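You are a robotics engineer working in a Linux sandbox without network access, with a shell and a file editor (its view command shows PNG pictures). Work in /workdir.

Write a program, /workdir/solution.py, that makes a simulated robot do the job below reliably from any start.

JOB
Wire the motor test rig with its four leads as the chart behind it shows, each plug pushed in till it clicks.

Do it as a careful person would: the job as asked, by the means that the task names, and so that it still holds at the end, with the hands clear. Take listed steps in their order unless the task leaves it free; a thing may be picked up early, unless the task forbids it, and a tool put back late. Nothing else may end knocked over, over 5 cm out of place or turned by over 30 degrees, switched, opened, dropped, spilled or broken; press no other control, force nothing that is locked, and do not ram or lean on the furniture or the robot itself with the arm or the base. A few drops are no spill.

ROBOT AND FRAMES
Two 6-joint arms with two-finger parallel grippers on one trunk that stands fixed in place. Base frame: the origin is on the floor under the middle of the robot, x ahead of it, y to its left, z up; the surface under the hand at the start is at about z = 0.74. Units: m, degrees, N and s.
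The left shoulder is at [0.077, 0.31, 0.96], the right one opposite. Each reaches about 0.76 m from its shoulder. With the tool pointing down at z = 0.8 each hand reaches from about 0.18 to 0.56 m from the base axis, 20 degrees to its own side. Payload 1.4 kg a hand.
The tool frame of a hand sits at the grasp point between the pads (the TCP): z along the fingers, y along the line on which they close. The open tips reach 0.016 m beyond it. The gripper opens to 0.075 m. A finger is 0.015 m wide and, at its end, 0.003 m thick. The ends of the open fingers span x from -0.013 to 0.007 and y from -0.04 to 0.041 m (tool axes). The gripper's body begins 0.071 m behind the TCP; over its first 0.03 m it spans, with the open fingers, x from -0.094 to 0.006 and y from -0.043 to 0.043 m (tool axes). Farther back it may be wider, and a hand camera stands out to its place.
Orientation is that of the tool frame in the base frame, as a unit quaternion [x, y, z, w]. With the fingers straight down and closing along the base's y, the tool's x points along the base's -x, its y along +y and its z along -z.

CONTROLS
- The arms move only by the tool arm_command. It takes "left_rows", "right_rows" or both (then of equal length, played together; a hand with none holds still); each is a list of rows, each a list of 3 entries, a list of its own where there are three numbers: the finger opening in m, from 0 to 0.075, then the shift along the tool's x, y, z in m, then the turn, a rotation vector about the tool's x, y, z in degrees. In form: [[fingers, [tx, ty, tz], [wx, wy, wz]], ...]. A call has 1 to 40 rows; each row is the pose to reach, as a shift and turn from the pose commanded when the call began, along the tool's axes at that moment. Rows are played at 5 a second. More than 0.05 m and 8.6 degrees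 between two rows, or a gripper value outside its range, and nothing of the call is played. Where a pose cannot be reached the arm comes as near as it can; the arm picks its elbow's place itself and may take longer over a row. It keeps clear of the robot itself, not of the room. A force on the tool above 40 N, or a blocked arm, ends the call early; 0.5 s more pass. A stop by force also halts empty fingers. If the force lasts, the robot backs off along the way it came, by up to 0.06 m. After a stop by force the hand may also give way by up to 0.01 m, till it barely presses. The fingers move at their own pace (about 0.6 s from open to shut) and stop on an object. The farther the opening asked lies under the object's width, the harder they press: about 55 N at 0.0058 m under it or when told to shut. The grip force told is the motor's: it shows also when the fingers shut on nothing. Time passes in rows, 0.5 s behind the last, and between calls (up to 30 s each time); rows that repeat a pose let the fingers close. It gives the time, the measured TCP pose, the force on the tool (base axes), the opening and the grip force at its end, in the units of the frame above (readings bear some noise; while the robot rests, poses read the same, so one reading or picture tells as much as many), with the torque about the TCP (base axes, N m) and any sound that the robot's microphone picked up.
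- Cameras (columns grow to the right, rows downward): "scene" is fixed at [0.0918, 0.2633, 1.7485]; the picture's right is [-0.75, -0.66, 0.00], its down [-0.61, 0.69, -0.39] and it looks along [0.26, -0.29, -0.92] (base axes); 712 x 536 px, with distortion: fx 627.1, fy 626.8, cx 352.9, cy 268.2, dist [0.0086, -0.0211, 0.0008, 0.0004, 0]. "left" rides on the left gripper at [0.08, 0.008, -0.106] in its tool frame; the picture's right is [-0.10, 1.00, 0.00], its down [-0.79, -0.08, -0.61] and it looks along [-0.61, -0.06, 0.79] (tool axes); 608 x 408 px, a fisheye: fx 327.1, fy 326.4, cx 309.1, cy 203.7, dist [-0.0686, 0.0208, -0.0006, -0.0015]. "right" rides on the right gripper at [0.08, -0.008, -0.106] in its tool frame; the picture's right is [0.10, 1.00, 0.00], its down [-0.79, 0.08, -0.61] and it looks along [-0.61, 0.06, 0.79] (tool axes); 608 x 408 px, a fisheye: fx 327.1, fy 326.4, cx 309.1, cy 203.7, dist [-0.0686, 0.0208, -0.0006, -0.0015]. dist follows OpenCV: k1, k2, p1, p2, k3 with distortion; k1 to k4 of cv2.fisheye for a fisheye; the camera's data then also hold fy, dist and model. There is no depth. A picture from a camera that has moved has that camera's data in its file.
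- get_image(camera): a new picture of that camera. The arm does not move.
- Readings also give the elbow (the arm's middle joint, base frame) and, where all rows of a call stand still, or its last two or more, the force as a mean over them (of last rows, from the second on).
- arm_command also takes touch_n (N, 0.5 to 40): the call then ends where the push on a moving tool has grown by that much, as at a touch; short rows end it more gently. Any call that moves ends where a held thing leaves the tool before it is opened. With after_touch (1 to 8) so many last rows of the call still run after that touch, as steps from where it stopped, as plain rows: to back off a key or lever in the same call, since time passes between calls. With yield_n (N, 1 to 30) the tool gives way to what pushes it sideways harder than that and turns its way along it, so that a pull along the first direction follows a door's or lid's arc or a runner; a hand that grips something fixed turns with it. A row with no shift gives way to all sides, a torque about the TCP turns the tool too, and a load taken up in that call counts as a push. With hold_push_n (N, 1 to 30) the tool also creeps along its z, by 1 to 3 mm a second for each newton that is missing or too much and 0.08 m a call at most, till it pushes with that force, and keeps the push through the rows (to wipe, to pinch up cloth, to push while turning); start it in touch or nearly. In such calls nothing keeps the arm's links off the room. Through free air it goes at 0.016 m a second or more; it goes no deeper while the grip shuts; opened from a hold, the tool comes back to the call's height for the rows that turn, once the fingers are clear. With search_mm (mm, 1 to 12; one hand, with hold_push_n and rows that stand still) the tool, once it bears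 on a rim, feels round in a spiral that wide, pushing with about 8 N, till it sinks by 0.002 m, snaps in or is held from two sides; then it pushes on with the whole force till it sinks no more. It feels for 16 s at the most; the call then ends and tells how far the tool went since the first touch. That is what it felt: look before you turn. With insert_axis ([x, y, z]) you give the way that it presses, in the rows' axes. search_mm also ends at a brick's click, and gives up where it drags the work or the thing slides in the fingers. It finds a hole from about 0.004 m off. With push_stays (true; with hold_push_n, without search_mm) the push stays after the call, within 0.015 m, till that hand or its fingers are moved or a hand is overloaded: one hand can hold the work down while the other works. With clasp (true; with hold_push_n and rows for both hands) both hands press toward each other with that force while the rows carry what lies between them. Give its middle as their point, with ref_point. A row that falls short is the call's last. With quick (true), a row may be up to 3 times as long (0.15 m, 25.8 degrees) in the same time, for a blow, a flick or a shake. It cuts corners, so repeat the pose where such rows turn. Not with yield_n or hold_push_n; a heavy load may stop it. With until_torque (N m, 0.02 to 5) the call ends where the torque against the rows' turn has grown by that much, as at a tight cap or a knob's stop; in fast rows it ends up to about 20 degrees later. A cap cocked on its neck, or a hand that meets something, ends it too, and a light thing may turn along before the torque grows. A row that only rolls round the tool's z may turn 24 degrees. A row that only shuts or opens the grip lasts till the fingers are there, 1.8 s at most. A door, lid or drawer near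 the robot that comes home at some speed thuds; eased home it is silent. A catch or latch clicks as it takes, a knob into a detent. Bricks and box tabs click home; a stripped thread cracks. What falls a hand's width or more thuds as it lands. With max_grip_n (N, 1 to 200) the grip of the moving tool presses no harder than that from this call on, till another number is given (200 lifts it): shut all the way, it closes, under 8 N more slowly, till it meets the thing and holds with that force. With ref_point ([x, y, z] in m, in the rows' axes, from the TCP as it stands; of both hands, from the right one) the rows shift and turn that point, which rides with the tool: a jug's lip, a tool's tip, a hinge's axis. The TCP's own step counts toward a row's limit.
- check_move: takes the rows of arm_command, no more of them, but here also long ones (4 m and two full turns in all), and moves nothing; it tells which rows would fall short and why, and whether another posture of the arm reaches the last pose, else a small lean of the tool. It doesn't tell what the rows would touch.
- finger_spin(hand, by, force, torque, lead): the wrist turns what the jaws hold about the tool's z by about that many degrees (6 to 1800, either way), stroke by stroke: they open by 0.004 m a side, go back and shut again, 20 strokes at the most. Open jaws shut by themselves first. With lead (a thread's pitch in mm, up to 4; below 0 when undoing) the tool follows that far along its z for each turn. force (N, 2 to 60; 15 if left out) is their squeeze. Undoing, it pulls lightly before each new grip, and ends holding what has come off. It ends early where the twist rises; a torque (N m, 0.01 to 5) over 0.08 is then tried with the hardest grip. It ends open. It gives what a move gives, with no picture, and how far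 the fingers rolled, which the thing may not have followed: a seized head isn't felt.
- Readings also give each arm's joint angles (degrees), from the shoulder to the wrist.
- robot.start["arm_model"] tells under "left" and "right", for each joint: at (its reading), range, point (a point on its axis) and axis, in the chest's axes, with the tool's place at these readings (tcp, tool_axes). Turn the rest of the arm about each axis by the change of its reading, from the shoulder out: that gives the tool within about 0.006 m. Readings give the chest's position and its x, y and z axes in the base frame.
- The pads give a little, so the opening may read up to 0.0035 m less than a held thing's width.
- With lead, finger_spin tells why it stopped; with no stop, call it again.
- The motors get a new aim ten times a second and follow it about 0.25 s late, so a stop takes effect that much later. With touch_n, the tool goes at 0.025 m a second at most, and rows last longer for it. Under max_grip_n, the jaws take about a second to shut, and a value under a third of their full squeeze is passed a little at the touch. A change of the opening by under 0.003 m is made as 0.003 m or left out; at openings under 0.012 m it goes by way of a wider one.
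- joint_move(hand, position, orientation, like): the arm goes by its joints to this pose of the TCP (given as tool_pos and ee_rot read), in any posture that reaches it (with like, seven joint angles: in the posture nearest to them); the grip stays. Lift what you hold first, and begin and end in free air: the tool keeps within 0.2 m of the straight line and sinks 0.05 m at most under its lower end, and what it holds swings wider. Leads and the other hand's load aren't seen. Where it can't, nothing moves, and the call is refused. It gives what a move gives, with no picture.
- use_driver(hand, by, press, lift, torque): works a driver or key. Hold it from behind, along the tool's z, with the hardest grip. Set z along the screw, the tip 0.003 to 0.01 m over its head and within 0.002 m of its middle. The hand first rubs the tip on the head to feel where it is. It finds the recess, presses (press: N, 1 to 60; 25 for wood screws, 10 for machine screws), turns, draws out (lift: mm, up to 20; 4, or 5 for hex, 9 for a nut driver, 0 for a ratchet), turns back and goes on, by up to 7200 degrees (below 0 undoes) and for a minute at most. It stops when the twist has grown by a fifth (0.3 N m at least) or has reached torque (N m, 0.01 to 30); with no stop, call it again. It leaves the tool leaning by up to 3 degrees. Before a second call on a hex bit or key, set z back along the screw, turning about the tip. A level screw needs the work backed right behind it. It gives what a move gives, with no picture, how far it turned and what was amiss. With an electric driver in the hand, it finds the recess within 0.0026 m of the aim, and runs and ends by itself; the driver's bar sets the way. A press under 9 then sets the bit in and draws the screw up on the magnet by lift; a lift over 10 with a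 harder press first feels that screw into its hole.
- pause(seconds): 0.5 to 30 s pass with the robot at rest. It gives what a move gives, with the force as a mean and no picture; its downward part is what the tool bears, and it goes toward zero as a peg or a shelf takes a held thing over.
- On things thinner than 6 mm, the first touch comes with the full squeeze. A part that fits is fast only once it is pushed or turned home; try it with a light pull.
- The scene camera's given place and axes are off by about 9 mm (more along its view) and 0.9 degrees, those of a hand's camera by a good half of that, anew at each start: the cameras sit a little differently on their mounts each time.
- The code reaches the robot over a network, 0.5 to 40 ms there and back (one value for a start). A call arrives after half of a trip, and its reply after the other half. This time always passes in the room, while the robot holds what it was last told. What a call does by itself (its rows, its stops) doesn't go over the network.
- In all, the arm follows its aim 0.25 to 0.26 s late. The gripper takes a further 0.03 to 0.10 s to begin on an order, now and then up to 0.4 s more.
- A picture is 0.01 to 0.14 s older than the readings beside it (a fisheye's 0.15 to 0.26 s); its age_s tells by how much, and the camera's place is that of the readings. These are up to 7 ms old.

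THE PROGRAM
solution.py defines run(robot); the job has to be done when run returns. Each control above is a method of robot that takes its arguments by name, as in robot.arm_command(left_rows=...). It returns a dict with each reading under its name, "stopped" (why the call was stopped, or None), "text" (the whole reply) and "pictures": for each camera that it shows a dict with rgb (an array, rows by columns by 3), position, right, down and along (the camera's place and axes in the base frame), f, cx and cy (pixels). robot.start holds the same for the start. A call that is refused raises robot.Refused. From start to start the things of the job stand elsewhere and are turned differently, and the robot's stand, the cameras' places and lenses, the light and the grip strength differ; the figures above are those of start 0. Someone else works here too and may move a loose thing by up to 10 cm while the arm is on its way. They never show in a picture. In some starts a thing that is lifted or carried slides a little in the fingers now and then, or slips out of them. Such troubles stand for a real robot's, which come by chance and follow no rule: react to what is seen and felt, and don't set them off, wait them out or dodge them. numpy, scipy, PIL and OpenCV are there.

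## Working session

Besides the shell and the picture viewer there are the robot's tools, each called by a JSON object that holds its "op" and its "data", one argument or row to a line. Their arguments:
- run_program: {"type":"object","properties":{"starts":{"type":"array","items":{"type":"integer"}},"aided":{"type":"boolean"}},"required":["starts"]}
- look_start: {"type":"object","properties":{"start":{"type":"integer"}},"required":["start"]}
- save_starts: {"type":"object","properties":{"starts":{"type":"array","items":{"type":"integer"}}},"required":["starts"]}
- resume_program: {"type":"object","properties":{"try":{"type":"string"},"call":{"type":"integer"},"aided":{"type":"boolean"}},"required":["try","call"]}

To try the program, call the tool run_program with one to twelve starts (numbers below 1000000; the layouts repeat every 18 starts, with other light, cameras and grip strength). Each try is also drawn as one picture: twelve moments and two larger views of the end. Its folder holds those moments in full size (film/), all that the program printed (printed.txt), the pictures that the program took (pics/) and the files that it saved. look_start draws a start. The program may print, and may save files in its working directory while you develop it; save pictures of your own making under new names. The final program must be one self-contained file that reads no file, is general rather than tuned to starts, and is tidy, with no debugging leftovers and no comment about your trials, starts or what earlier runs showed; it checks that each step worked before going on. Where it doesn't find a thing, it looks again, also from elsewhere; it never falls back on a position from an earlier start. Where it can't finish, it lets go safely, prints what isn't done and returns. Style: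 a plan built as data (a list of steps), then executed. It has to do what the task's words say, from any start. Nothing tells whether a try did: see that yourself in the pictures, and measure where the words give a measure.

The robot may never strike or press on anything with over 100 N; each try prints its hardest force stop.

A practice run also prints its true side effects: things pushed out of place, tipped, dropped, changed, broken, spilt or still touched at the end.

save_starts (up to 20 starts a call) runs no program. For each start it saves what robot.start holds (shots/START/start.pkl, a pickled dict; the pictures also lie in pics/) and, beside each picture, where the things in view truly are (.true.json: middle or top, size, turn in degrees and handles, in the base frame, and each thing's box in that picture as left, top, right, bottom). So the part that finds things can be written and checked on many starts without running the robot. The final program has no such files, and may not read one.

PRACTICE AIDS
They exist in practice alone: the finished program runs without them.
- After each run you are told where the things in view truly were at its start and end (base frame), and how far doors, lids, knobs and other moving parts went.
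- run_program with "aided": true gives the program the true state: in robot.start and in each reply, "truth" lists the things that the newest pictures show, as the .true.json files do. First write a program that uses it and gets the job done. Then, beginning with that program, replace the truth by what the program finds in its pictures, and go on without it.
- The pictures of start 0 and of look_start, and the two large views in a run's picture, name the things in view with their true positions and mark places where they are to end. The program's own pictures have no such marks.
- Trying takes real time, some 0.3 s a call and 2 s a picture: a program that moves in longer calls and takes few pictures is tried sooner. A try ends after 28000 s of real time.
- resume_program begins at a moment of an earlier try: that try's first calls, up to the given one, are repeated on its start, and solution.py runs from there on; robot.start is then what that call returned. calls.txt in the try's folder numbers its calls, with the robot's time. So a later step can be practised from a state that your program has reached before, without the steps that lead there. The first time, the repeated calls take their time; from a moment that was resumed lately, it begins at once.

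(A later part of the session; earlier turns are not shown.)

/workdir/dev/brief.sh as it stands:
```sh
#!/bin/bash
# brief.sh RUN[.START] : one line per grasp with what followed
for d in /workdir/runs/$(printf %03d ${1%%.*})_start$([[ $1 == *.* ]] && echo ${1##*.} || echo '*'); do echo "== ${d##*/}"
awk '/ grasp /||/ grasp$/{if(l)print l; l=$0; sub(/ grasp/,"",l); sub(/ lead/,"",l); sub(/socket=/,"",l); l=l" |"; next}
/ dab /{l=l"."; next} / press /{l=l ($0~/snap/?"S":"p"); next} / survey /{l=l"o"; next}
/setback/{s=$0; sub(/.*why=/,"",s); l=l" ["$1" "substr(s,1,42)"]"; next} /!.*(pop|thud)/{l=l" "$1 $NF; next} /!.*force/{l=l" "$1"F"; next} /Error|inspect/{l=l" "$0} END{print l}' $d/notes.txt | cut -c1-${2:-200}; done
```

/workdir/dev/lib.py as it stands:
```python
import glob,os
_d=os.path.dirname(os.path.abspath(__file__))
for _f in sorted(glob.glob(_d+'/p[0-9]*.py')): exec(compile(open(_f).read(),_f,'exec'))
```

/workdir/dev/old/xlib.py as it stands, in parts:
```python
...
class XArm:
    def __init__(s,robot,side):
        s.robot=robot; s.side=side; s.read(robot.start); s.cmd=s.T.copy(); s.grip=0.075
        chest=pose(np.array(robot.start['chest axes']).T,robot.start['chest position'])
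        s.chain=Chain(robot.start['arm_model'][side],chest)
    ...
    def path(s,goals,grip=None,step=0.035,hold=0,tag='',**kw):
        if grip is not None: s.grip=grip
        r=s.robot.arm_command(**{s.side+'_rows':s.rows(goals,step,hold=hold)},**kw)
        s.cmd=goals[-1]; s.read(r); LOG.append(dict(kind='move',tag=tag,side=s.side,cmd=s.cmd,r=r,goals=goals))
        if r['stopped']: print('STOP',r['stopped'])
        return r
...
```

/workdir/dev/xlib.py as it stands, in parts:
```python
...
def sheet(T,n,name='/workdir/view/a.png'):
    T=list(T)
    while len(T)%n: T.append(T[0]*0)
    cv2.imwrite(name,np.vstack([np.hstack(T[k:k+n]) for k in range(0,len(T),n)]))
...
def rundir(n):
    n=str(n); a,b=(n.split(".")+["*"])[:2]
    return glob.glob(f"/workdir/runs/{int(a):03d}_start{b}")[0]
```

```bash
cd /workdir && sed -n 1560,1965p solution.py
```

```text
        else:
            self.see_lying(least=0.8)
            arm.grip = NEARLY_SHUT
            arm.follow([self.above(0.06, grasp.entry)] * 3 + [self.above(0.013, grasp.entry)], pace=0.012, rest=2)
            arm.settle(self.above(0.013, grasp.entry), 0.005)
            arm.follow([self.above(0.013)], pace=0.006, rest=1, free=False)
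            arm.fingers(grasp.opening)
        arm.settle(self.above(0.015 if grasp.entry is None else 0.012), 0.002)
        if not self.see_lying() and grasp.hold.on_body:
            raise Setback("the plug isn't where it was seen")

    def straddle(self):
        """Lower the fingers on both sides of the plug."""
        arm, aim = self.arm, np.zeros(3)
        for tolerance in (0.0025, 0.0035, 0.005):
            arm.follow([shifted(self.above(0), *aim)], pace=0.006, free=False)
            self.see_lying()
            miss = arm.tool[:3, 3] - self.above(0)[:3, 3]
            if max(abs(miss @ self.plug.pose[:3, 0]), miss[2]) < tolerance:
                return
            aim -= 0.7 * np.clip(miss, -0.003, 0.003)
            raised = shifted(arm.tool, z=max(0, 0.013 - miss[2]))
            arm.follow([raised, shifted(self.above(0.014), *aim)], pace=0.01, rest=2)
        raise Setback("something keeps the fingers from getting down beside the plug")

    def take(self):
        arm, hold = self.arm, self.grasp.hold
        self.approach()
        self.straddle()
        middle = apply(inverse(arm.tool) @ self.plug.pose, (hold.along, 0, 0)) * (1, 0, 1)
        along = unit(self.plug.pose[:3, 0] @ arm.tool[:3, :3] * (1, 0, 1))
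        across = np.array([0, -1 if hold.backward else 1, 0])
        self.taken = self.held = pose(np.c_[along, across, np.cross(along, across)], middle - hold.along * along)
        arm.fingers(0.0)
        self.check_grip()

    def lift(self):
        """Draw the plug up and back, out from under whatever lies across its nose.

        Out of a hanging loop it goes forward and well up instead, so that the loop slides off along the cord.
        """
        arm, step = self.arm, -0.022 * self.plug.pose[:2, 0]
        if self.grasp.in_loop:
            step = (np.clip(LOOP_EXIT - self.plug.pose[0, 3], 0, 0.015), 0)
        elif arm.strain(shifted(arm.tool, *step, 0.018)) > 0.6:
            step = (0, 0)
        way = [(0, 0, 0.006), (*step, 0.018), (*step, 0.035)]
        arm.follow([shifted(arm.tool, *shift) for shift in way], pace=0.012)
        self.check_grip()
        if self.grasp.entry is not None and self.grasp.target is None:
            self.see_held()
        if self.grasp.in_loop:
            ahead = np.clip(LOOP_EXIT - self.place[0, 3], 0, 0.07)
            arm.follow([shifted(arm.tool, x=ahead, z=0.03), shifted(arm.tool, x=ahead, z=0.07)], pace=0.015, rest=1)

    def lay_down(self, goal):
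        """Bring the tool to this pose, or as far over it as the plug's lowest corner asks, and let go."""
        place = goal @ self.held
        lowest = min(apply(place, part.corners)[:, 2].min() - part.rounding for part in plug_parts(self.kind))
        goal = shifted(goal, z=max(0, -lowest))
        self.arm.travel(shifted(goal, z=0.02), CARRY_LEVEL - 0.03, 0.02)
        self.check_grip()
        self.arm.look()
        self.arm.follow([goal], pace=0.008, free=False)
        self.plug.pose = self.place
        self.let_go(0.025)

    def let_go(self, room=0.013):
        self.arm.fingers(max(self.grasp.hold.width(self.kind) + room, self.arm.grip))
        self.held = None
        self.arm.follow([shifted(self.arm.tool, x=-0.006, z=0.05)], pace=0.015, rest=1)

    def carry(self, place):
        """The farther the way, the higher it leads, so that the trailing end hops over what lies between.

        A lead that may be hooked into another is first drawn straight up till it hangs free.
        """
        arm, goal = self.arm, self.tool_for(place)
        level = np.clip(distance(goal, arm.tool) - 0.13, CARRY_LEVEL, 0.22)
        if self.grasp.entangled:
            arm.follow([shifted(arm.tool, z=HANGING_LEVEL - arm.tool[2, 3])], pace=0.02)
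        arm.travel(goal, level, 0.02)

    def plug_in(self, socket):
        """Feel for the socket with light dabs of the nose, then push the plug in till it clicks."""
        arm, nose = self.arm, self.kind.nose[0]
        mouth = shifted(socket_pose(socket), x=-nose)
        # In front of a module of its own colour a plug doesn't show; raised, it has the white chart behind it.
        front = next(module[3] for module in MODULES if module[1] < SOCKETS[socket] < module[0])
        rise = 0.085 if likeness(np.array(front), self.kind.hue) > 0.5 else 0.0
        self.carry(shifted(mouth, x=-0.022, z=rise))
        self.see_held()
        if rise:
            arm.follow([self.tool_for(shifted(mouth, x=-0.022))], pace=0.02)
            arm.look()
        arm.dab(self.tool_for(shifted(mouth, x=-0.007)), free=True)
        arm.look()
        aim = -0.5 * self.miss(socket)
        for offset in SEEK:
            for _ in range(4):
                arm.dab(self.tool_for(shifted(mouth, 0.002, *(aim + offset))))
                self.check_grip()
                arm.look()
                miss = self.miss(socket) - offset
                aim -= 0.6 * np.clip(miss, -0.002, 0.002)
                if np.abs(miss).max() < 0.0009:
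                    break
            touched = self.place[0, 3]
            clicked = self.press((PROBE_FORCE, 0, 0))
            entered = self.place[0, 3] > min(touched + 0.0015, 0.003 - nose)
            if clicked or entered and self.push_home(socket):
                self.table.seat(self.plug, socket)
                return
            if entered:
                self.press((-12, 0, 0))
            else:
                self.touches_face()
            clear = shifted(arm.tool, x=min(0, -0.014 - nose - self.place[0, 3]))
            arm.follow([clear, shifted(clear, z=rise)], pace=0.01, free=False)
            self.see_held()
            if rise:
                arm.follow([clear], pace=0.02)
        raise Setback(f"the plug didn't go into {socket}")

    def miss(self, socket):
        return (apply(self.place, (self.kind.nose[0], 0, 0)) - socket_pose(socket)[:3, 3])[1:]

    def push_home(self, socket):
        """Push ever harder on a plug whose nose is in the socket, leaning against any drift that would jam it."""
        lean = np.zeros(3)
        for force in SEATING_FORCES:
            drift = self.miss(socket) - (0, 0.0004)
            lean[1:] = np.clip(lean[1:] - 2500 * (drift - np.clip(drift, -0.0005, 0.0005)), -7, 7)
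            if self.press(lean + force):
                self.press(lean + SEATING_FORCES[0])
                return True
        return False

    def press(self, force):
        """Push on the plug where it is; tells whether it clicked."""
        tip = apply(self.place, (self.kind.nose[0], 0, 0))
        self.arm.heard -= CLICKS
        self.arm.push(self.tool_for(pose(None, tip + (0.002 - self.kind.nose[0], 0, 0))), self.held[:3, 3], force)
        self.check_grip()
        self.arm.look()
        return bool(self.arm.heard & CLICKS)

    def touches_face(self):
        """The nose rests on the rig's front: that tells how far the plug is from the camera."""
        ray = unit(self.held[:3, 3] - self.arm.mount[:3, 3])
        gap = np.clip(-self.kind.nose[0] - self.place[0, 3], -0.001, 0.004)
        self.taken = pose(self.taken[:3, :3], self.taken[:3, 3] + ray * gap)

    def pull_out(self, socket):
        """Draw a seated plug straight out, pulling no harder than it takes."""
        clear = shifted(socket_pose(socket), x=-0.025)
        for force in PULLING_FORCES:
            self.arm.push(self.tool_for(clear), self.held[:3, 3], (-force, 0, 0))
            self.check_grip()
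            self.arm.look()
            if self.place[0, 3] < -0.006:
                self.table.unseat(socket)
                self.arm.follow([self.tool_for(shifted(clear, x=-0.035, z=0.02))], pace=0.015, free=False)
                return
        raise Setback(f"the plug didn't come out of {socket}")

    def give_up(self):
        """Lay down whatever loose plug the hand still holds, and lift the hand clear."""
        arm = self.arm
        if self.held is not None and arm.opening > 0.004 and arm.tool[2, 3] > 0.03 and self.plug in self.table.plugs:
            arm.follow([shifted(arm.tool, x=min(0, -0.05 - arm.tool[0, 3]))], pace=0.01, free=False)
            self.lay_down(self.grasp.tool(fallback_place(self.table, self.grasp, self.place)))
        else:
            self.let_go()

    # ---- what is done with a plug once it is taken

    def relocate(self):
        self.lift()
        self.lay_down(self.tool_for(self.grasp.target))

    def connect(self):
        self.lift()
        self.plug_in(self.grasp.socket)
        self.let_go()

    def reconnect(self):
        self.pull_out(self.grasp.socket)
        self.plug_in(self.grasp.socket)
        self.let_go()

    def tighten(self):
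        self.push_home(self.grasp.socket)
        self.let_go()


# ---------------------------------------------------------------- the job

LEADS = {"motor lead": BLACK, "supply lead": RED, "signal lead": BLUE, "power lead": RED}
CHART = {"motor lead": ("STAND IN", "DRIVER MOTOR"), "supply lead": ("SUPPLY OUT", "METER IN"),
         "signal lead": ("THROTTLE OUT", "DRIVER SIGNAL"), "power lead": ("METER OUT", "DRIVER POWER")}
LOOKOUTS = [(-0.15, 0.0), (-0.22, 0.05), (-0.12, -0.05), (-0.2, -0.1), (-0.2, 0.1)]
ROUNDS, ATTEMPTS = 3, 4
STANDS_OUT = 0.0019


class Job:
    def __init__(self, robot):
        self.heard = set()
        self.left, self.right = self.arms = [Arm(robot, side, self.heard) for side in ("left", "right")]
        self.table = Table(LEADS)
        self.parked, self.found, self.inspected = set(), set(), True

    def park(self, arm):
        if arm not in self.parked:
            arm.travel(inverse(arm.rig(arm.errors)) @ hand_pose((0.28, 0.45 * arm.outward, 0.99), 0), 0.2, 0.04)
            self.parked.add(arm)

    def call_up(self, arm):
        self.park(self.left if arm is self.right else self.right)
        self.parked.discard(arm)

    @staticmethod
    def lookout(arm, x, y):
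        """The nearest pose to this place from which an arm can look down on the table and the rig."""
        places = (hand_pose((x, y + step * arm.outward, 0.23), 0) for step in np.arange(0, 0.5, 0.02))
        return next((place for place in places if arm.strain(place) < 0.5), None)

    def look_down(self, arm, x, y, opening=WIDE_OPEN):
        self.call_up(arm)
        place = self.lookout(arm, x, y)
        if place is None:
            return None
        arm.grip = opening
        arm.travel(place, EMPTY_LEVEL, 0.04)
        view = arm.look(fingers=True)
        arm.knows_rig |= len(view.marks) >= 8
        if not arm.knows_rig:
            arm.forget_rig()
            return None
        self.table.take_in(view)
        return view

    def handiest(self, y):
        return min(self.arms, key=lambda arm: 0.1 * (arm in self.parked) - y * arm.outward)

    def survey(self):
        """Find the rig with both hands' cameras, and the leads before it."""
        for x, aside in LOOKOUTS:
            if self.found == set(KINDS) and all(arm.knows_rig for arm in self.arms):
                return
            for arm in (self.right, self.left):
                self.look_down(arm, x, aside + 0.13 * arm.outward, NEARLY_SHUT)
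            for kind in set(KINDS) - self.found:
                if all(plug.fresh for plug in self.table.plugs if plug.kind is kind):
                    self.table.pair_up(kind)
                    self.found.add(kind)

    def find(self, plugs, socket):
        """Those of the plugs that can be seen now: where they should be, anywhere on the table, or else over it."""
        other_end = self.table.other_end(plugs[0])
        expected = min((plug.pose[1, 3] for plug in plugs), key=lambda y: abs(y - SOCKETS[socket]))
        if other_end not in plugs:
            expected = np.clip(expected, other_end.pose[1, 3] - 0.2, other_end.pose[1, 3] + 0.2)
        nearby = [(x, expected + aside) for x, aside in LOOKOUTS[:3]]
        views = []
        for count, (x, y) in enumerate(nearby + list(product((-0.14, -0.22), (0.17, 0.0, -0.17)))):
            if (all if count < 2 else any)(plug.fresh for plug in plugs):
                break
            y = np.clip(y, -0.22, 0.22)
            views.append(self.look_down(self.handiest(y), x, y, (WIDE_OPEN, NEARLY_SHUT)[count % 2]))
        if not any(plug.fresh for plug in plugs):
            self.table.find_hanging(plugs[0], [view for view in views if view])
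        return [plug for plug in plugs if plug.fresh]

    @property
    def oriented(self):
        return [arm for arm in self.arms if arm.knows_rig]

    def loose(self, lead):
        return [plug for plug in self.table.plugs if plug.lead == lead and plug.kind in self.found]

    def make_room(self, lead, sockets):
        """Where a loop from these sockets will hang over a lead, lay the lead's left plug between its strands."""
        middle = np.mean([SOCKETS[socket] for socket in sockets])
        for _ in range(4):
            if len(self.loose(lead)) < 2 or set(sockets) & set(self.table.seated):
                return
            move = room_making_move(self.find(self.loose(lead), sockets[0]), middle)
            if move is None:
                return
            plug, place = move
            grasps = carrying_grasps(self.oriented, Surroundings(self.table, plug), plug, [(0, place)])
            grasp = min(grasps, key=lambda grasp: grasp.cost, default=None)
            if grasp is None or grasp.cost > HOPELESS:
                return
            self.handle(grasp, Handling.relocate)

    def wire(self, lead, sockets):
        """Finish this lead, so that no loose end of it gets in the way of the next.

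        Where its second end is lost or can't be taken, the whole lead is lifted by the first, so that it falls afresh.
        """
        for socket in 2 * sockets:
            self.connect(lead, socket)
        filled = [socket for socket in sockets if socket in self.table.seated]
        if len(filled) == 1:
            self.handle_seated(filled[0], 0.0, Handling.reconnect)
            for socket in sockets:
                self.connect(lead, socket)

    def connect(self, lead, socket):
        """Put a loose end of this lead into the socket."""
        failed = []
        for _ in range(ATTEMPTS):
            if socket in self.table.seated or not self.loose(lead):
                return
            grasp = choose_grasp(self.oriented, self.table, self.find(self.loose(lead), socket), socket, failed)
            if grasp is None:
                return
            if not self.handle(grasp, Handling.connect if grasp.target is None else Handling.relocate):
                failed.append((grasp.plug, grasp.hold))
            if "pop" in self.heard:
                self.inspect()

    def handle(self, grasp, work):
        """Take a plug and do this work with it; tells whether that went well."""
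        self.call_up(grasp.arm)
        self.table.disturbed()
        self.inspected = False
        handling = Handling(self.table, grasp)
        try:
            handling.take()
            work(handling)
            return True
        except Setback as setback:
            print("Setback:", setback)
            try:
                handling.give_up()
            except Setback:
                handling.let_go()
            return False

    def handle_seated(self, socket, gap, work):
        """The same for the plug that stands so far out of this socket."""
        plug = self.table.seated[socket]
        plug.pose, plug.doubt = shifted(socket_pose(socket), x=-gap), spread(2, 0.001)
        grasps = plugging_grasps(self.oriented, Surroundings(self.table, plug), plug, plug.pose, socket)
        grasp = min(grasps, key=lambda grasp: grasp.cost, default=None)
        if grasp is not None:
            self.handle(replace(grasp, entangled=True), work)

    def inspect(self):
        """Look at every filled socket. A plug that stands out is pushed home; one that is gone counts as loose."""
        if self.inspected:
            return
        self.heard.clear()
        readings = {socket: [] for socket in self.table.seated}
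        for y, ((x, aside), opening) in product((0.13, -0.13), zip(LOOKOUTS, (WIDE_OPEN, NEARLY_SHUT, WIDE_OPEN))):
            view = self.look_down(self.handiest(y), x, y + aside, opening)
            for socket, plug in self.table.seated.items() if view else ():
                readings[socket].append(find_seated(view, plug.kind, socket_pose(socket)))
        self.inspected = True
        for socket, gaps in readings.items():
            seen = [gap for gap in gaps if gap not in (None, np.inf)]
            if not seen and np.inf in gaps:
                self.table.unseat(socket)
            elif seen and np.median(seen) > STANDS_OUT:
                self.handle_seated(socket, np.median(seen), Handling.tighten)

    def withdraw(self):
        for arm in self.arms:
            self.park(arm)


@dataclass(frozen=True)
class Step:
    action: Callable
    details: tuple = ()


def make_plan():
    """Each step skips what is done already, so the later rounds only take up what the first one left."""
    wiring = [Step(Job.survey), Step(Job.make_room, ("power lead", CHART["motor lead"]))]
    wiring += [Step(Job.wire, (lead, sockets)) for lead, sockets in CHART.items()]
    return ROUNDS * (wiring + [Step(Job.inspect)]) + [Step(Job.withdraw)]


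def execute(job, step):
    for _ in range(ATTEMPTS):
        try:
            step.action(job, *step.details)
            return
        except Setback as setback:
            print("Setback:", setback)


def run(robot):
    job = Job(robot)
    for step in make_plan():
        execute(job, step)
    missing = [(lead, socket) for lead in CHART for socket in CHART[lead] if socket not in job.table.seated]
    for lead, socket in missing:
        print(f"Not done: the {lead} isn't in {socket}.")
    if not missing:
        print("All eight plugs have clicked home.")
```

```bash
cd /workdir && ls runs/038_start1001 && ls runs/038_start1001/pics | wc -l && ls runs/038_start1001/pics | head -8 && cat dev/show.py | head -60 && cat brief.sh && cat dev/xlib.py && head -c 1500 runs/038_start1001/calls.txt; df -h /workdir | tail -1
```

```text
calls.txt
film
film.png
pics
printed.txt
solution.py
502
000_left.json
000_left.png
000_right.json
000_right.png
000_scene.json
000_scene.png
006_right.json
006_right.png
# python show.py RUN "[call numbers]" [crop]   : pictures with what was found drawn in
from xlib import *
run=rundir(sys.argv[1]); D=pickle.load(open(run+'/log.pkl','rb')); want=eval(sys.argv[2]); mode=sys.argv[3] if len(sys.argv)>3 else 'full'
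T=[]
for n in want:
    e=min([e for e in D['log'] if 'camera' in e],key=lambda e:abs(e['n']-n)); n=e['n']; v=load_view(run,e['pic']); v.pose=e['camera']
    z={'full':1,'big':2,'crop':3,'top':1}[mode]
    im=cv2.resize((255*(v.rgb/230).clip(0,1)**0.8).astype(np.uint8),None,fx=z,fy=z,interpolation=cv2.INTER_CUBIC)
    P=[(KIND[k],p) for k,l,p,f in e.get('plugs',[]) if f]+([(KIND[e['kind']],e['place'])] if 'place' in e else [])
    for kind,p in P:
        pts=plug_edges(v,v.pose,kind,p,None)[0]
        for u in np.rint((v.project(apply(p,pts))+0.5)*z-0.5).astype(int)[::(2 if z<3 else 1)]:
            if 0<=u[0]<im.shape[1] and 0<=u[1]<im.shape[0]: im[u[1],u[0]]=(255,0,255)
    if mode=='crop':
        c=(v.project(apply(P[0][1],[-0.012,0,0]))+0.5)*z; im=cv2.getRectSubPix(im,(330,330),tuple(c))
    if mode=='top':
        xs=np.arange(0.02,-0.31,-0.0008); ys=np.arange(0.3,-0.3,-0.0008); G=np.stack(np.broadcast_arrays(xs[:,None],ys[None],0.004),-1)
        im=sample(im,v.project(G))
        for k,c in e.get('cords',{}).items():
            m=np.unpackbits(c)[:GRID.shape[0]*GRID.shape[1]].reshape(GRID.shape[:2])[cells(G)]>0
            m&=~(cv2.erode(m.astype(np.uint8),np.ones((3,3)))>0); im[m]={'red':(255,150,150),'blue':(0,255,255),'black':(255,255,255)}[k]
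        im=im[::-1,::-1]
    im=np.ascontiguousarray(im[::-1,::-1,::-1]); cv2.putText(im,f"{n} {e['tag']}",(5,18),0,0.6,(255,255,255),2); T.append(im)
sheet(T,{'full':min(3,len(T)),'big':1,'crop':min(5,len(T)),'top':min(2,len(T))}[mode])
/dev/vda        252G  6.5G   75G   8% /cat: brief.sh: No such file or directory
```

```bash
cd /workdir/dev && ls && cat brief.sh && cat xlib.py && cat ed.py && cat stub.py && head -c 1500 ../runs/038_start1001/calls.txt; grep -n "note(" p*.py
```

```text
__pycache__
brief.sh
build.py
calls.py
charts.py
cols.pkl
crop.py
e.py
ed.py
final_candidate.py
held.py
held_new.pkl
held_new2.pkl
held_old.pkl
heldset.pkl
lib.py
old
p0_head.py
p1_rigdata.py
p2_rig.py
p3_solids.py
p4_plugs.py
p5_kin.py
p5_zconsts.py
p6_arm.py
p7_table.py
p8_grasps.py
p9_job.py
poses004.pkl
poses005.pkl
probe.py
show.py
startviews.pkl
state_blue.pkl
state_red.pkl
state_red_in.pkl
stub.py
t1.py
t10.py
t11.py
t12.py
t13.py
t14.py
t15.py
t16.py
t17.py
t18.py
t19.py
t2.py
t20.py
t21.py
t22.py
t23.py
t24.py
t25.py
t26.py
t27.py
t28.py
t29.py
t3.py
t30.py
t31.py
t32.py
t33.py
t4.py
t5.py
t6.py
t7.py
t8.py
t9.py
x1.py
x2.py
x_drift.py
xlib.py
#!/bin/bash
# brief.sh RUN[.START] : one line per grasp with what followed
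for d in /workdir/runs/$(printf %03d ${1%%.*})_start$([[ $1 == *.* ]] && echo ${1##*.} || echo '*'); do echo "== ${d##*/}"
awk '/ grasp /||/ grasp$/{if(l)print l; l=$0; sub(/ grasp/,"",l); sub(/ lead/,"",l); sub(/socket=/,"",l); l=l" |"; next}
/ dab /{l=l"."; next} / press /{l=l ($0~/snap/?"S":"p"); next} / survey /{l=l"o"; next}
/setback/{s=$0; sub(/.*why=/,"",s); l=l" ["$1" "substr(s,1,42)"]"; next} /!.*(pop|thud)/{l=l" "$1 $NF; next} /!.*force/{l=l" "$1"F"; next} /Error|inspect/{l=l" "$0} END{print l}' $d/notes.txt | cut -c1-${2:-200}; done
from lib import *
import lib, pickle, time, json, glob, os, sys, traceback
np.set_printoptions(linewidth=200,suppress=True)
def dd(a,b):
    d=difference(a,b); return f'{np.degrees(d[:3]).round(1)} {(d[3:]*1000).round(1)}'
def origin_of(s):
    s%=18; return np.array({1:(0.49,-0.074),2:(0.49,-0.074),3:(0.54,0.076),16:(0.54,0.076),7:(0.54,-0.024)}.get(s,(0.49,-0.024))+(0.74,))
def start_truth(s):
    T={}
    for f in glob.glob(f'/workdir/shots/{s}/pics/*.true.json'):
        d=json.load(open(f)); d=d if isinstance(d,list) else d.get('things',d)
        for t in d: T[t['name'],tuple(t['centre'])]=t
    return list(T.values())
def sheet(T,n,name='/workdir/view/a.png'):
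    T=list(T)
    while len(T)%n: T.append(T[0]*0)
    cv2.imwrite(name,np.vstack([np.hstack(T[k:k+n]) for k in range(0,len(T),n)]))
KIND={k.name:k for k in KINDS}
class Logged:
    """Counts calls, keeps the newest reply and picture name."""
    def __init__(s,robot): s.robot=robot; s.start=robot.start; s.Refused=robot.Refused; s.last=robot.start; s.n=0; s.truth=None; s.pic=None; s.calls=[]
    def __getattr__(s,name):
        if name.startswith('__'): raise AttributeError(name)
        def call(**kw):
            r=getattr(s.robot,name)(**kw); s.n+=1
            if 'time' in r: s.last=r
            if r.get('truth'): s.truth=r['truth']
            if name=='get_image': s.pic=(s.n,kw['camera'])
            if r.get('stopped') or r.get('heard'): out(f"   !{s.n} {r.get('stopped') or ''} {r.get('heard') or ''}")
            s.calls.append((name,kw,{k:v for k,v in r.items() if k not in('pictures',)}))
            return r
        return call
LOG=[]; LINES=[]; CTX={}
def out(line): LINES.append(line)
def true_near(kind,place):
    R=CTX['robot']; T=[t for t in R.truth or [] if 'plug' in t['name'] and t['name'].startswith(kind.name)]
    if not T: return ''
    c=apply(place,[(kind.nose[0]-0.036)/2,0,0])+CTX['origin']
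    t=min(T,key=lambda t:np.linalg.norm(c-t['centre']))
    return f" T{((c-t['centre'])*1000).round(1)} {(heading_of(place)-t['yaw']-90+180)%360-180:.0f} {t.get('tilt')}"
def note(tag,**kw):
    R=CTX['robot']; e=dict(tag=tag,n=R.n,pic=R.pic,time=R.last['time']); s=f"{R.n} {tag}"
    for k,v in kw.items():
        if k=='view': e['camera']=v.pose; e['marks']=len(v.marks); s+=f' m{len(v.marks)}'
        elif k=='kind': e[k]=v.name
        elif k=='camera': e[k]=v
        elif k=='table':
            e['plugs']=[(p.kind.name,p.lead,p.pose,p.fresh) for p in v.plugs]; e['cords']={k.name:np.packbits(c) for k,c in v.cords.items()}; e['seated']={a:b.kind.name for a,b in v.seated.items()}
            s+=' '+' '.join(f"{p.lead[:3]}({p.pose[0,3]*1000:.0f},{p.pose[1,3]*1000:.0f},{heading_of(p.pose):.0f})" for p in v.plugs if p.fresh)
        elif k=='grasp':
            if v: s+=f" {v.plug.lead} {v.arm.side} at({v.plug.pose[0,3]*1000:.0f},{v.plug.pose[1,3]*1000:.0f},{heading_of(v.plug.pose):.0f}) H{v.hold.pitch}/{v.hold.along*1000:.0f}{'b'*v.hold.backward} op{v.opening*1000:.0f} as{v.aside*1000:.0f} en{v.entry if v.entry is None else round(v.entry*1000)} c{v.cost:.2f}{' LOOP'*v.in_loop}{' TANGLE'*v.entangled}"+('' if v.target is None else f" to({v.target[0,3]*1000:.0f},{v.target[1,3]*1000:.0f},{heading_of(v.target):.0f})")
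        elif isinstance(v,tuple) and len(v)==2 and np.shape(v[0])==(4,4): e[k]=v; s+=f' {k}{dd(*v)}'
        elif np.shape(v)==(4,4):
            e[k]=v
            if k=='place' and tag in('press','seat'): s+=' '+dd(v,pose(None,(0,min(SOCKETS.values(),key=lambda y:abs(y-v[1,3])),SOCKET_HEIGHT)))
        elif k=='hand': e[k]=v
        elif isinstance(v,np.ndarray): e[k]=v; s+=f' {k}{(v*1000).round(1)}'
        elif isinstance(v,float): e[k]=v; s+=f' {k}={v:.3g}'
        else: e[k]=str(v); s+=f' {k}={v}'
    if 'place' in kw and 'kind' in kw: s+=true_near(kw['kind'],kw['place'])
    LOG.append(e)
    if tag=='lying' and LOG[-2]['tag']=='_fit': s+=f" sh{LOG[-2]['share']:.2f}"
    if tag[0]!='_': out(s)
lib.note=note
def harness(robot,work=None):
    R=Logged(robot); s=int(os.getcwd().split('start')[-1]); CTX.update(robot=R,origin=origin_of(s)); LOG.clear(); LINES.clear(); t0=time.process_time()
    try: (work or lib.run)(R)
    except Exception: out(traceback.format_exc()); print(traceback.format_exc()[-600:])
    finally:
        open('notes.txt','w').write('\n'.join(LINES)+'\n'); pickle.dump(dict(log=LOG,calls=R.calls),open('log.pkl','wb'))
        print(verdict(R,s),f"calls {R.n} t {R.last['time']:.0f} cpu {time.process_time()-t0:.0f} setbacks {sum(e['tag']=='setback' for e in LOG)} dabs {sum(e['tag']=='dab' for e in LOG)} snaps {sum('snap' in e.get('heard','') for e in LOG)}")
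def verdict(R,s):
    T=[t for t in R.truth or [] if 'plug' in t['name']]; o=origin_of(s)
    return 'seen in:%d'%sum(any(np.abs(np.array(t['centre'])-o-(-0.012,y,0.042)).max()<0.0025 for t in T) for y in SOCKETS.values())
@lru_cache(8)
def run_log(run): return pickle.load(open(run+'/log.pkl','rb'))
def load_view(run,pic):
    k=sum(c[0]=='get_image' for c in run_log(run)['calls'][:pic[0]])-1
    F=sorted((f for f in glob.glob(f'{run}/pics/*.png') if not os.path.basename(f).startswith('000')),key=lambda f:int(os.path.basename(f).split('_')[0])); f=F[k]
    d=json.load(open(f[:-3]+'json')); d['rgb']=cv2.imread(f)[...,::-1]
    return View(d)
def rundir(n):
    n=str(n); a,b=(n.split(".")+["*"])[:2]
    return glob.glob(f"/workdir/runs/{int(a):03d}_start{b}")[0]
def sub(f,a,b,count=1):
    s=open(f).read()
    if s.count(a)<1 or count==1 and s.count(a)!=1: print('FAILED',f,s.count(a),a[:80]); return
    open(f,'w').write(s.replace(a,b))
def between(f,a,b,new):
    s=open(f).read()
    try: i=s.index(a); j=s.index(b,i+1) if b else len(s)
    except ValueError: print('FAILED',f,a[:60],b); return
    open(f,'w').write(s[:i]+new+s[j:])
import sys; sys.path.insert(0,'/workdir/dev')
import xlib
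def run(robot): xlib.harness(robot)
1 4.2 s arm_command
2 4.9 s joint_move
3 7.6 s arm_command
4 8.3 s joint_move
5 8.3 s get_image
6 14.3 s arm_command
7 18.5 s arm_command
8 18.5 s get_image
9 24.6 s arm_command
10 29.3 s arm_command
11 29.3 s get_image
12 31.4 s arm_command
13 32.5 s arm_command
14 32.5 s get_image
15 34.4 s arm_command
16 34.4 s get_image
17 36.1 s arm_command
18 38.4 s arm_command
19 41.0 s arm_command
20 41.0 s get_image
21 42.8 s arm_command
22 44.3 s arm_command
23 45.8 s arm_command
24 48.9 s arm_command
25 48.9 s get_image
26 53.7 s arm_command
27 57.8 s arm_command
28 57.8 s get_image
29 63.8 s arm_command
30 69.9 s arm_command
31 69.9 s get_image
32 72.0 s arm_command
33 73.1 s arm_command
34 73.1 s get_image
35 75.2 s arm_command
36 75.2 s get_image
37 76.9 s arm_command
38 79.0 s arm_command
39 83.3 s arm_command
40 90.7 s arm_command
41 90.7 s get_image
42 95.0 s arm_command
43 95.0 s get_image
44 98.2 s arm_command
45 98.2 s get_image
46 101.4 s arm_command
47 101.4 s get_image
48 104.7 s arm_command
49 104.7 s get_image
50 107.9 s arm_command
51 107.9 s get_image
52 110.8 s arm_command
53 110.8 s get_image
54 112.4 s arm_command
55 112.4 s get_image
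56 115.7 s arm_command
57 115.7 s get_image
58 118.9 s arm_command
59 118.9 s get_image
60 122.1 s arm_command
61 122.1 s get_image
62 125.3 s arm_command
63 125.3 s get_image
64 128.3 s arm_command
65 128.3 s get_image
66 130.7 s arm_command
67 130.7 s get_image
68 133.1 s arm_command
69 133.1 s get_image
70 134.6 s arm_command
71 p6_arm.py:137:            note("_fit", share=share)
p6_arm.py:256:        note("_dab", side=self.side, begin=begin, end=end, got=self.angles, command=self.command, friction=self.friction.values.copy(), free=free)
p9_job.py:40:        note("lying", view=view, camera=arm.camera_for(arm.errors), kind=self.kind, place=arm.plug_for(arm.errors), moved=(arm.plug_for(arm.errors), self.plug.pose), tool=(arm.tool, self.grasp.tool(arm.plug_for(arm.errors))))
p9_job.py:48:        note("held", view=view, kind=self.kind, place=self.place, share=share, hidden=hidden_share(view, self.kind, self.place), moved=(self.place, self.arm.tool @ self.taken), hand=self.arm.opening, held=self.held, mount=self.arm.mount)
p9_job.py:108:        note("grip", opening=arm.opening)
p9_job.py:173:        note("dry", at=(self.place, mouth))
p9_job.py:180:                note("dab", at=(self.place, mouth), offset=offset, miss=miss, view=view, kind=self.kind, place=self.place, hand=arm.opening)
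p9_job.py:222:        note("press", force=np.round(force).astype(int).tolist(), heard="snap" * bool(self.arm.heard & CLICKS), place=self.place, view=view, kind=self.kind, hand=self.arm.opening)
p9_job.py:238:            note("pull", force=force, at=(self.place, clear))
p9_job.py:320:        note("survey", view=view, table=self.table)
p9_job.py:353:            note("hanging", table=self.table)
p9_job.py:375:            note("grasp", grasp=grasp, socket="room")
p9_job.py:400:            note("grasp", grasp=grasp, socket=socket)
p9_job.py:419:            note("setback", why=setback)
p9_job.py:433:        note("grasp", grasp=grasp, socket=work.__name__)
p9_job.py:448:        note("inspect", gaps=" ".join(f"{np.median([g for g in v if g is not None and g < 1] or [1]) * 1000:.1f}" for k, v in readings.items()))
```

```bash
cd /workdir/dev && cat > raw.py <<'E'
# python raw.py RUN.START "[picture indices]" [columns] : the program's own pictures, turned upright
from xlib import *
run=rundir(sys.argv[1]); want=eval(sys.argv[2]); cols=int(sys.argv[3]) if len(sys.argv)>3 else 4; z=float(sys.argv[4]) if len(sys.argv)>4 else 0.66
F=sorted((f for f in glob.glob(f'{run}/pics/*.png') if not os.path.basename(f).startswith('000')),key=lambda f:int(os.path.basename(f).split('_')[0]))
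C=[l.split() for l in open(run+'/calls.txt') if 'get_image' in l]
if want=='high':
    want=[k for k,f in enumerate(F) if json.load(open(f[:-3]+'json'))['position'][2]>1.03]; print(want)
T=[]
for k in want:
    im=cv2.imread(F[k]); im=(255*(im/230).clip(0,1)**0.8).astype(np.uint8); im=np.ascontiguousarray(cv2.resize(im,None,fx=z,fy=z,interpolation=cv2.INTER_AREA)[::-1,::-1])
    cv2.putText(im,f"{k} c{C[k][0]} {C[k][1]}s",(5,18),0,0.6,(255,255,255),2); T.append(im)
sheet(T,cols)
E
python raw.py 38.1001 "'high'" 5 0.55
```

```text
[0, 1, 6, 7, 26, 39, 43, 50, 51, 58, 59, 65, 66, 81, 82, 83, 84, 85, 86, 91, 98, 99, 105, 125, 129, 134, 148, 159, 160, 166, 167, 170, 171, 176, 177, 178, 184, 185, 200, 201, 202, 203, 204, 205, 206, 207, 208, 215, 227, 228, 229, 230, 231, 232, 242, 243, 244, 245, 246, 247]
```

View /workdir/view/a.png

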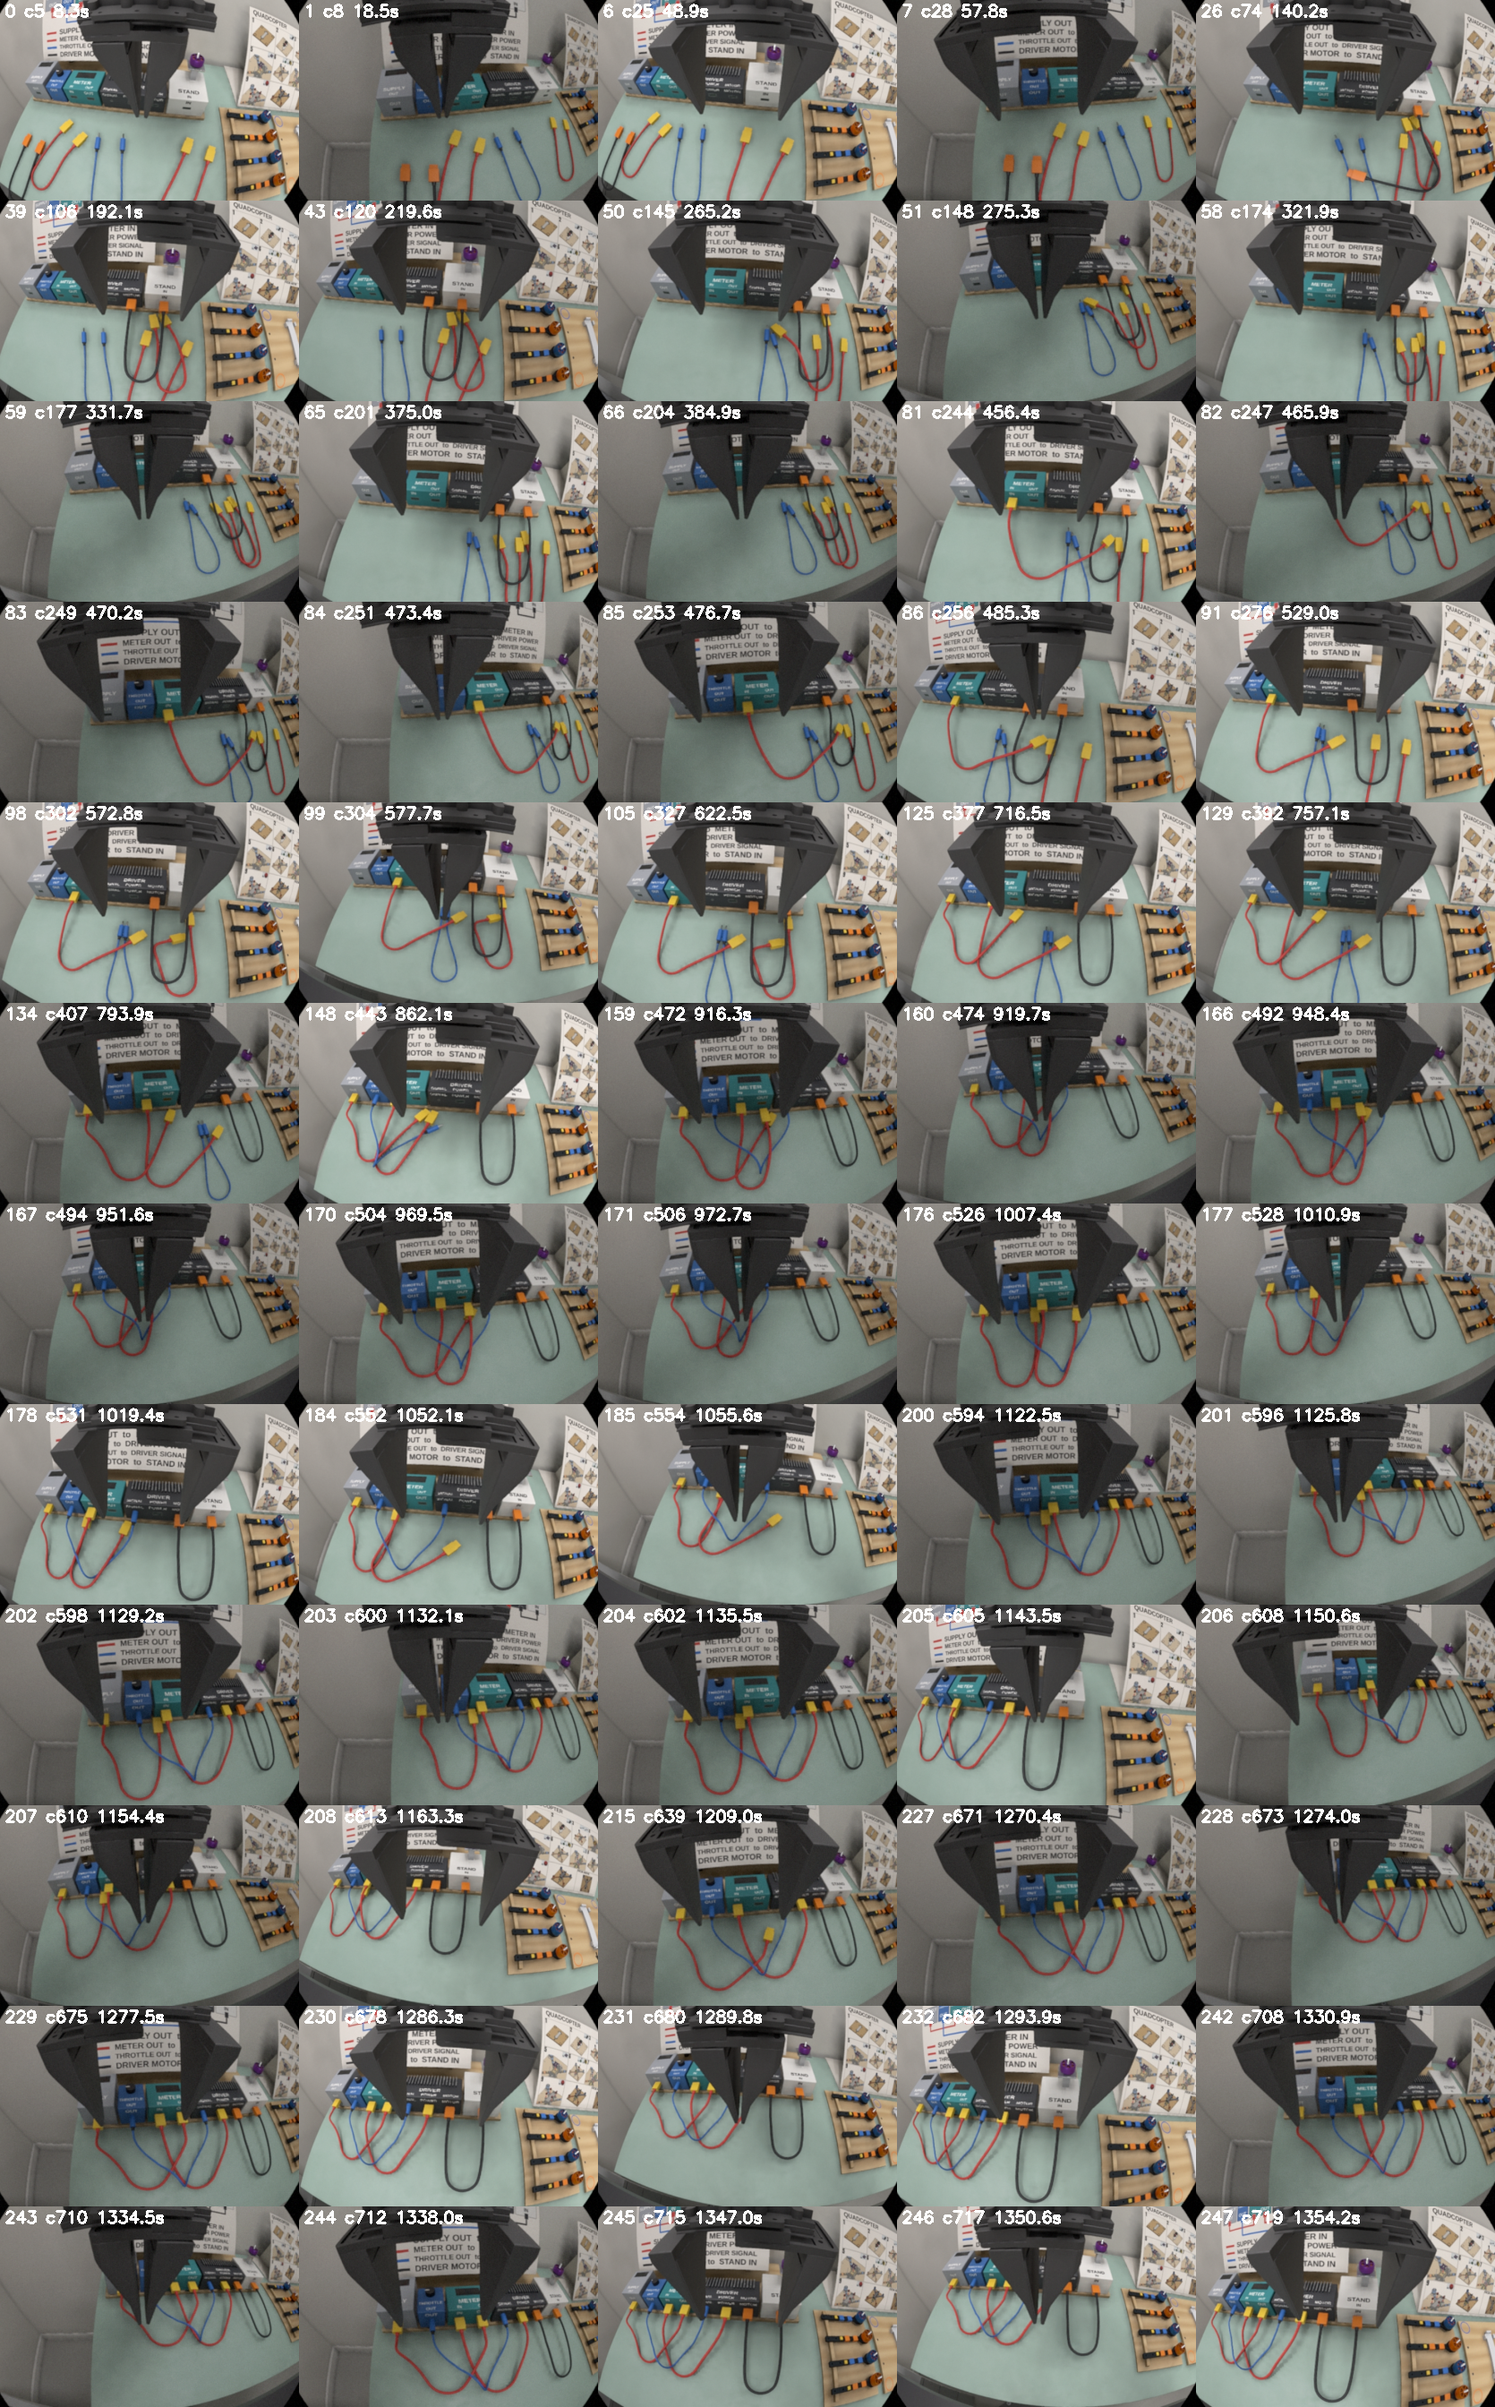

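```bash
cd /workdir/dev && python raw.py 38.1001 "[1,7,8,10,11,26]" 3 0.9; sed -n 28,44p ../runs/038_start1001/calls.txt | tr '\n' ';'; ls ../runs/038_start1001/film
```

```text
28 57.8 s get_image;29 63.8 s arm_command;30 69.9 s arm_command;31 69.9 s get_image;32 72.0 s arm_command;33 73.1 s arm_command;34 73.1 s get_image;35 75.2 s arm_command;36 75.2 s get_image;37 76.9 s arm_command;38 79.0 s arm_command;39 83.3 s arm_command;40 90.7 s arm_command;41 90.7 s get_image;42 95.0 s arm_command;43 95.0 s get_image;44 98.2 s arm_command;00_0s.png
01_44s.png
02_105s.png
03_149s.png
04_215s.png
05_305s.png
06_473s.png
07_663s.png
08_822s.png
09_966s.png
10_1192s.png
11_1358s.png
```

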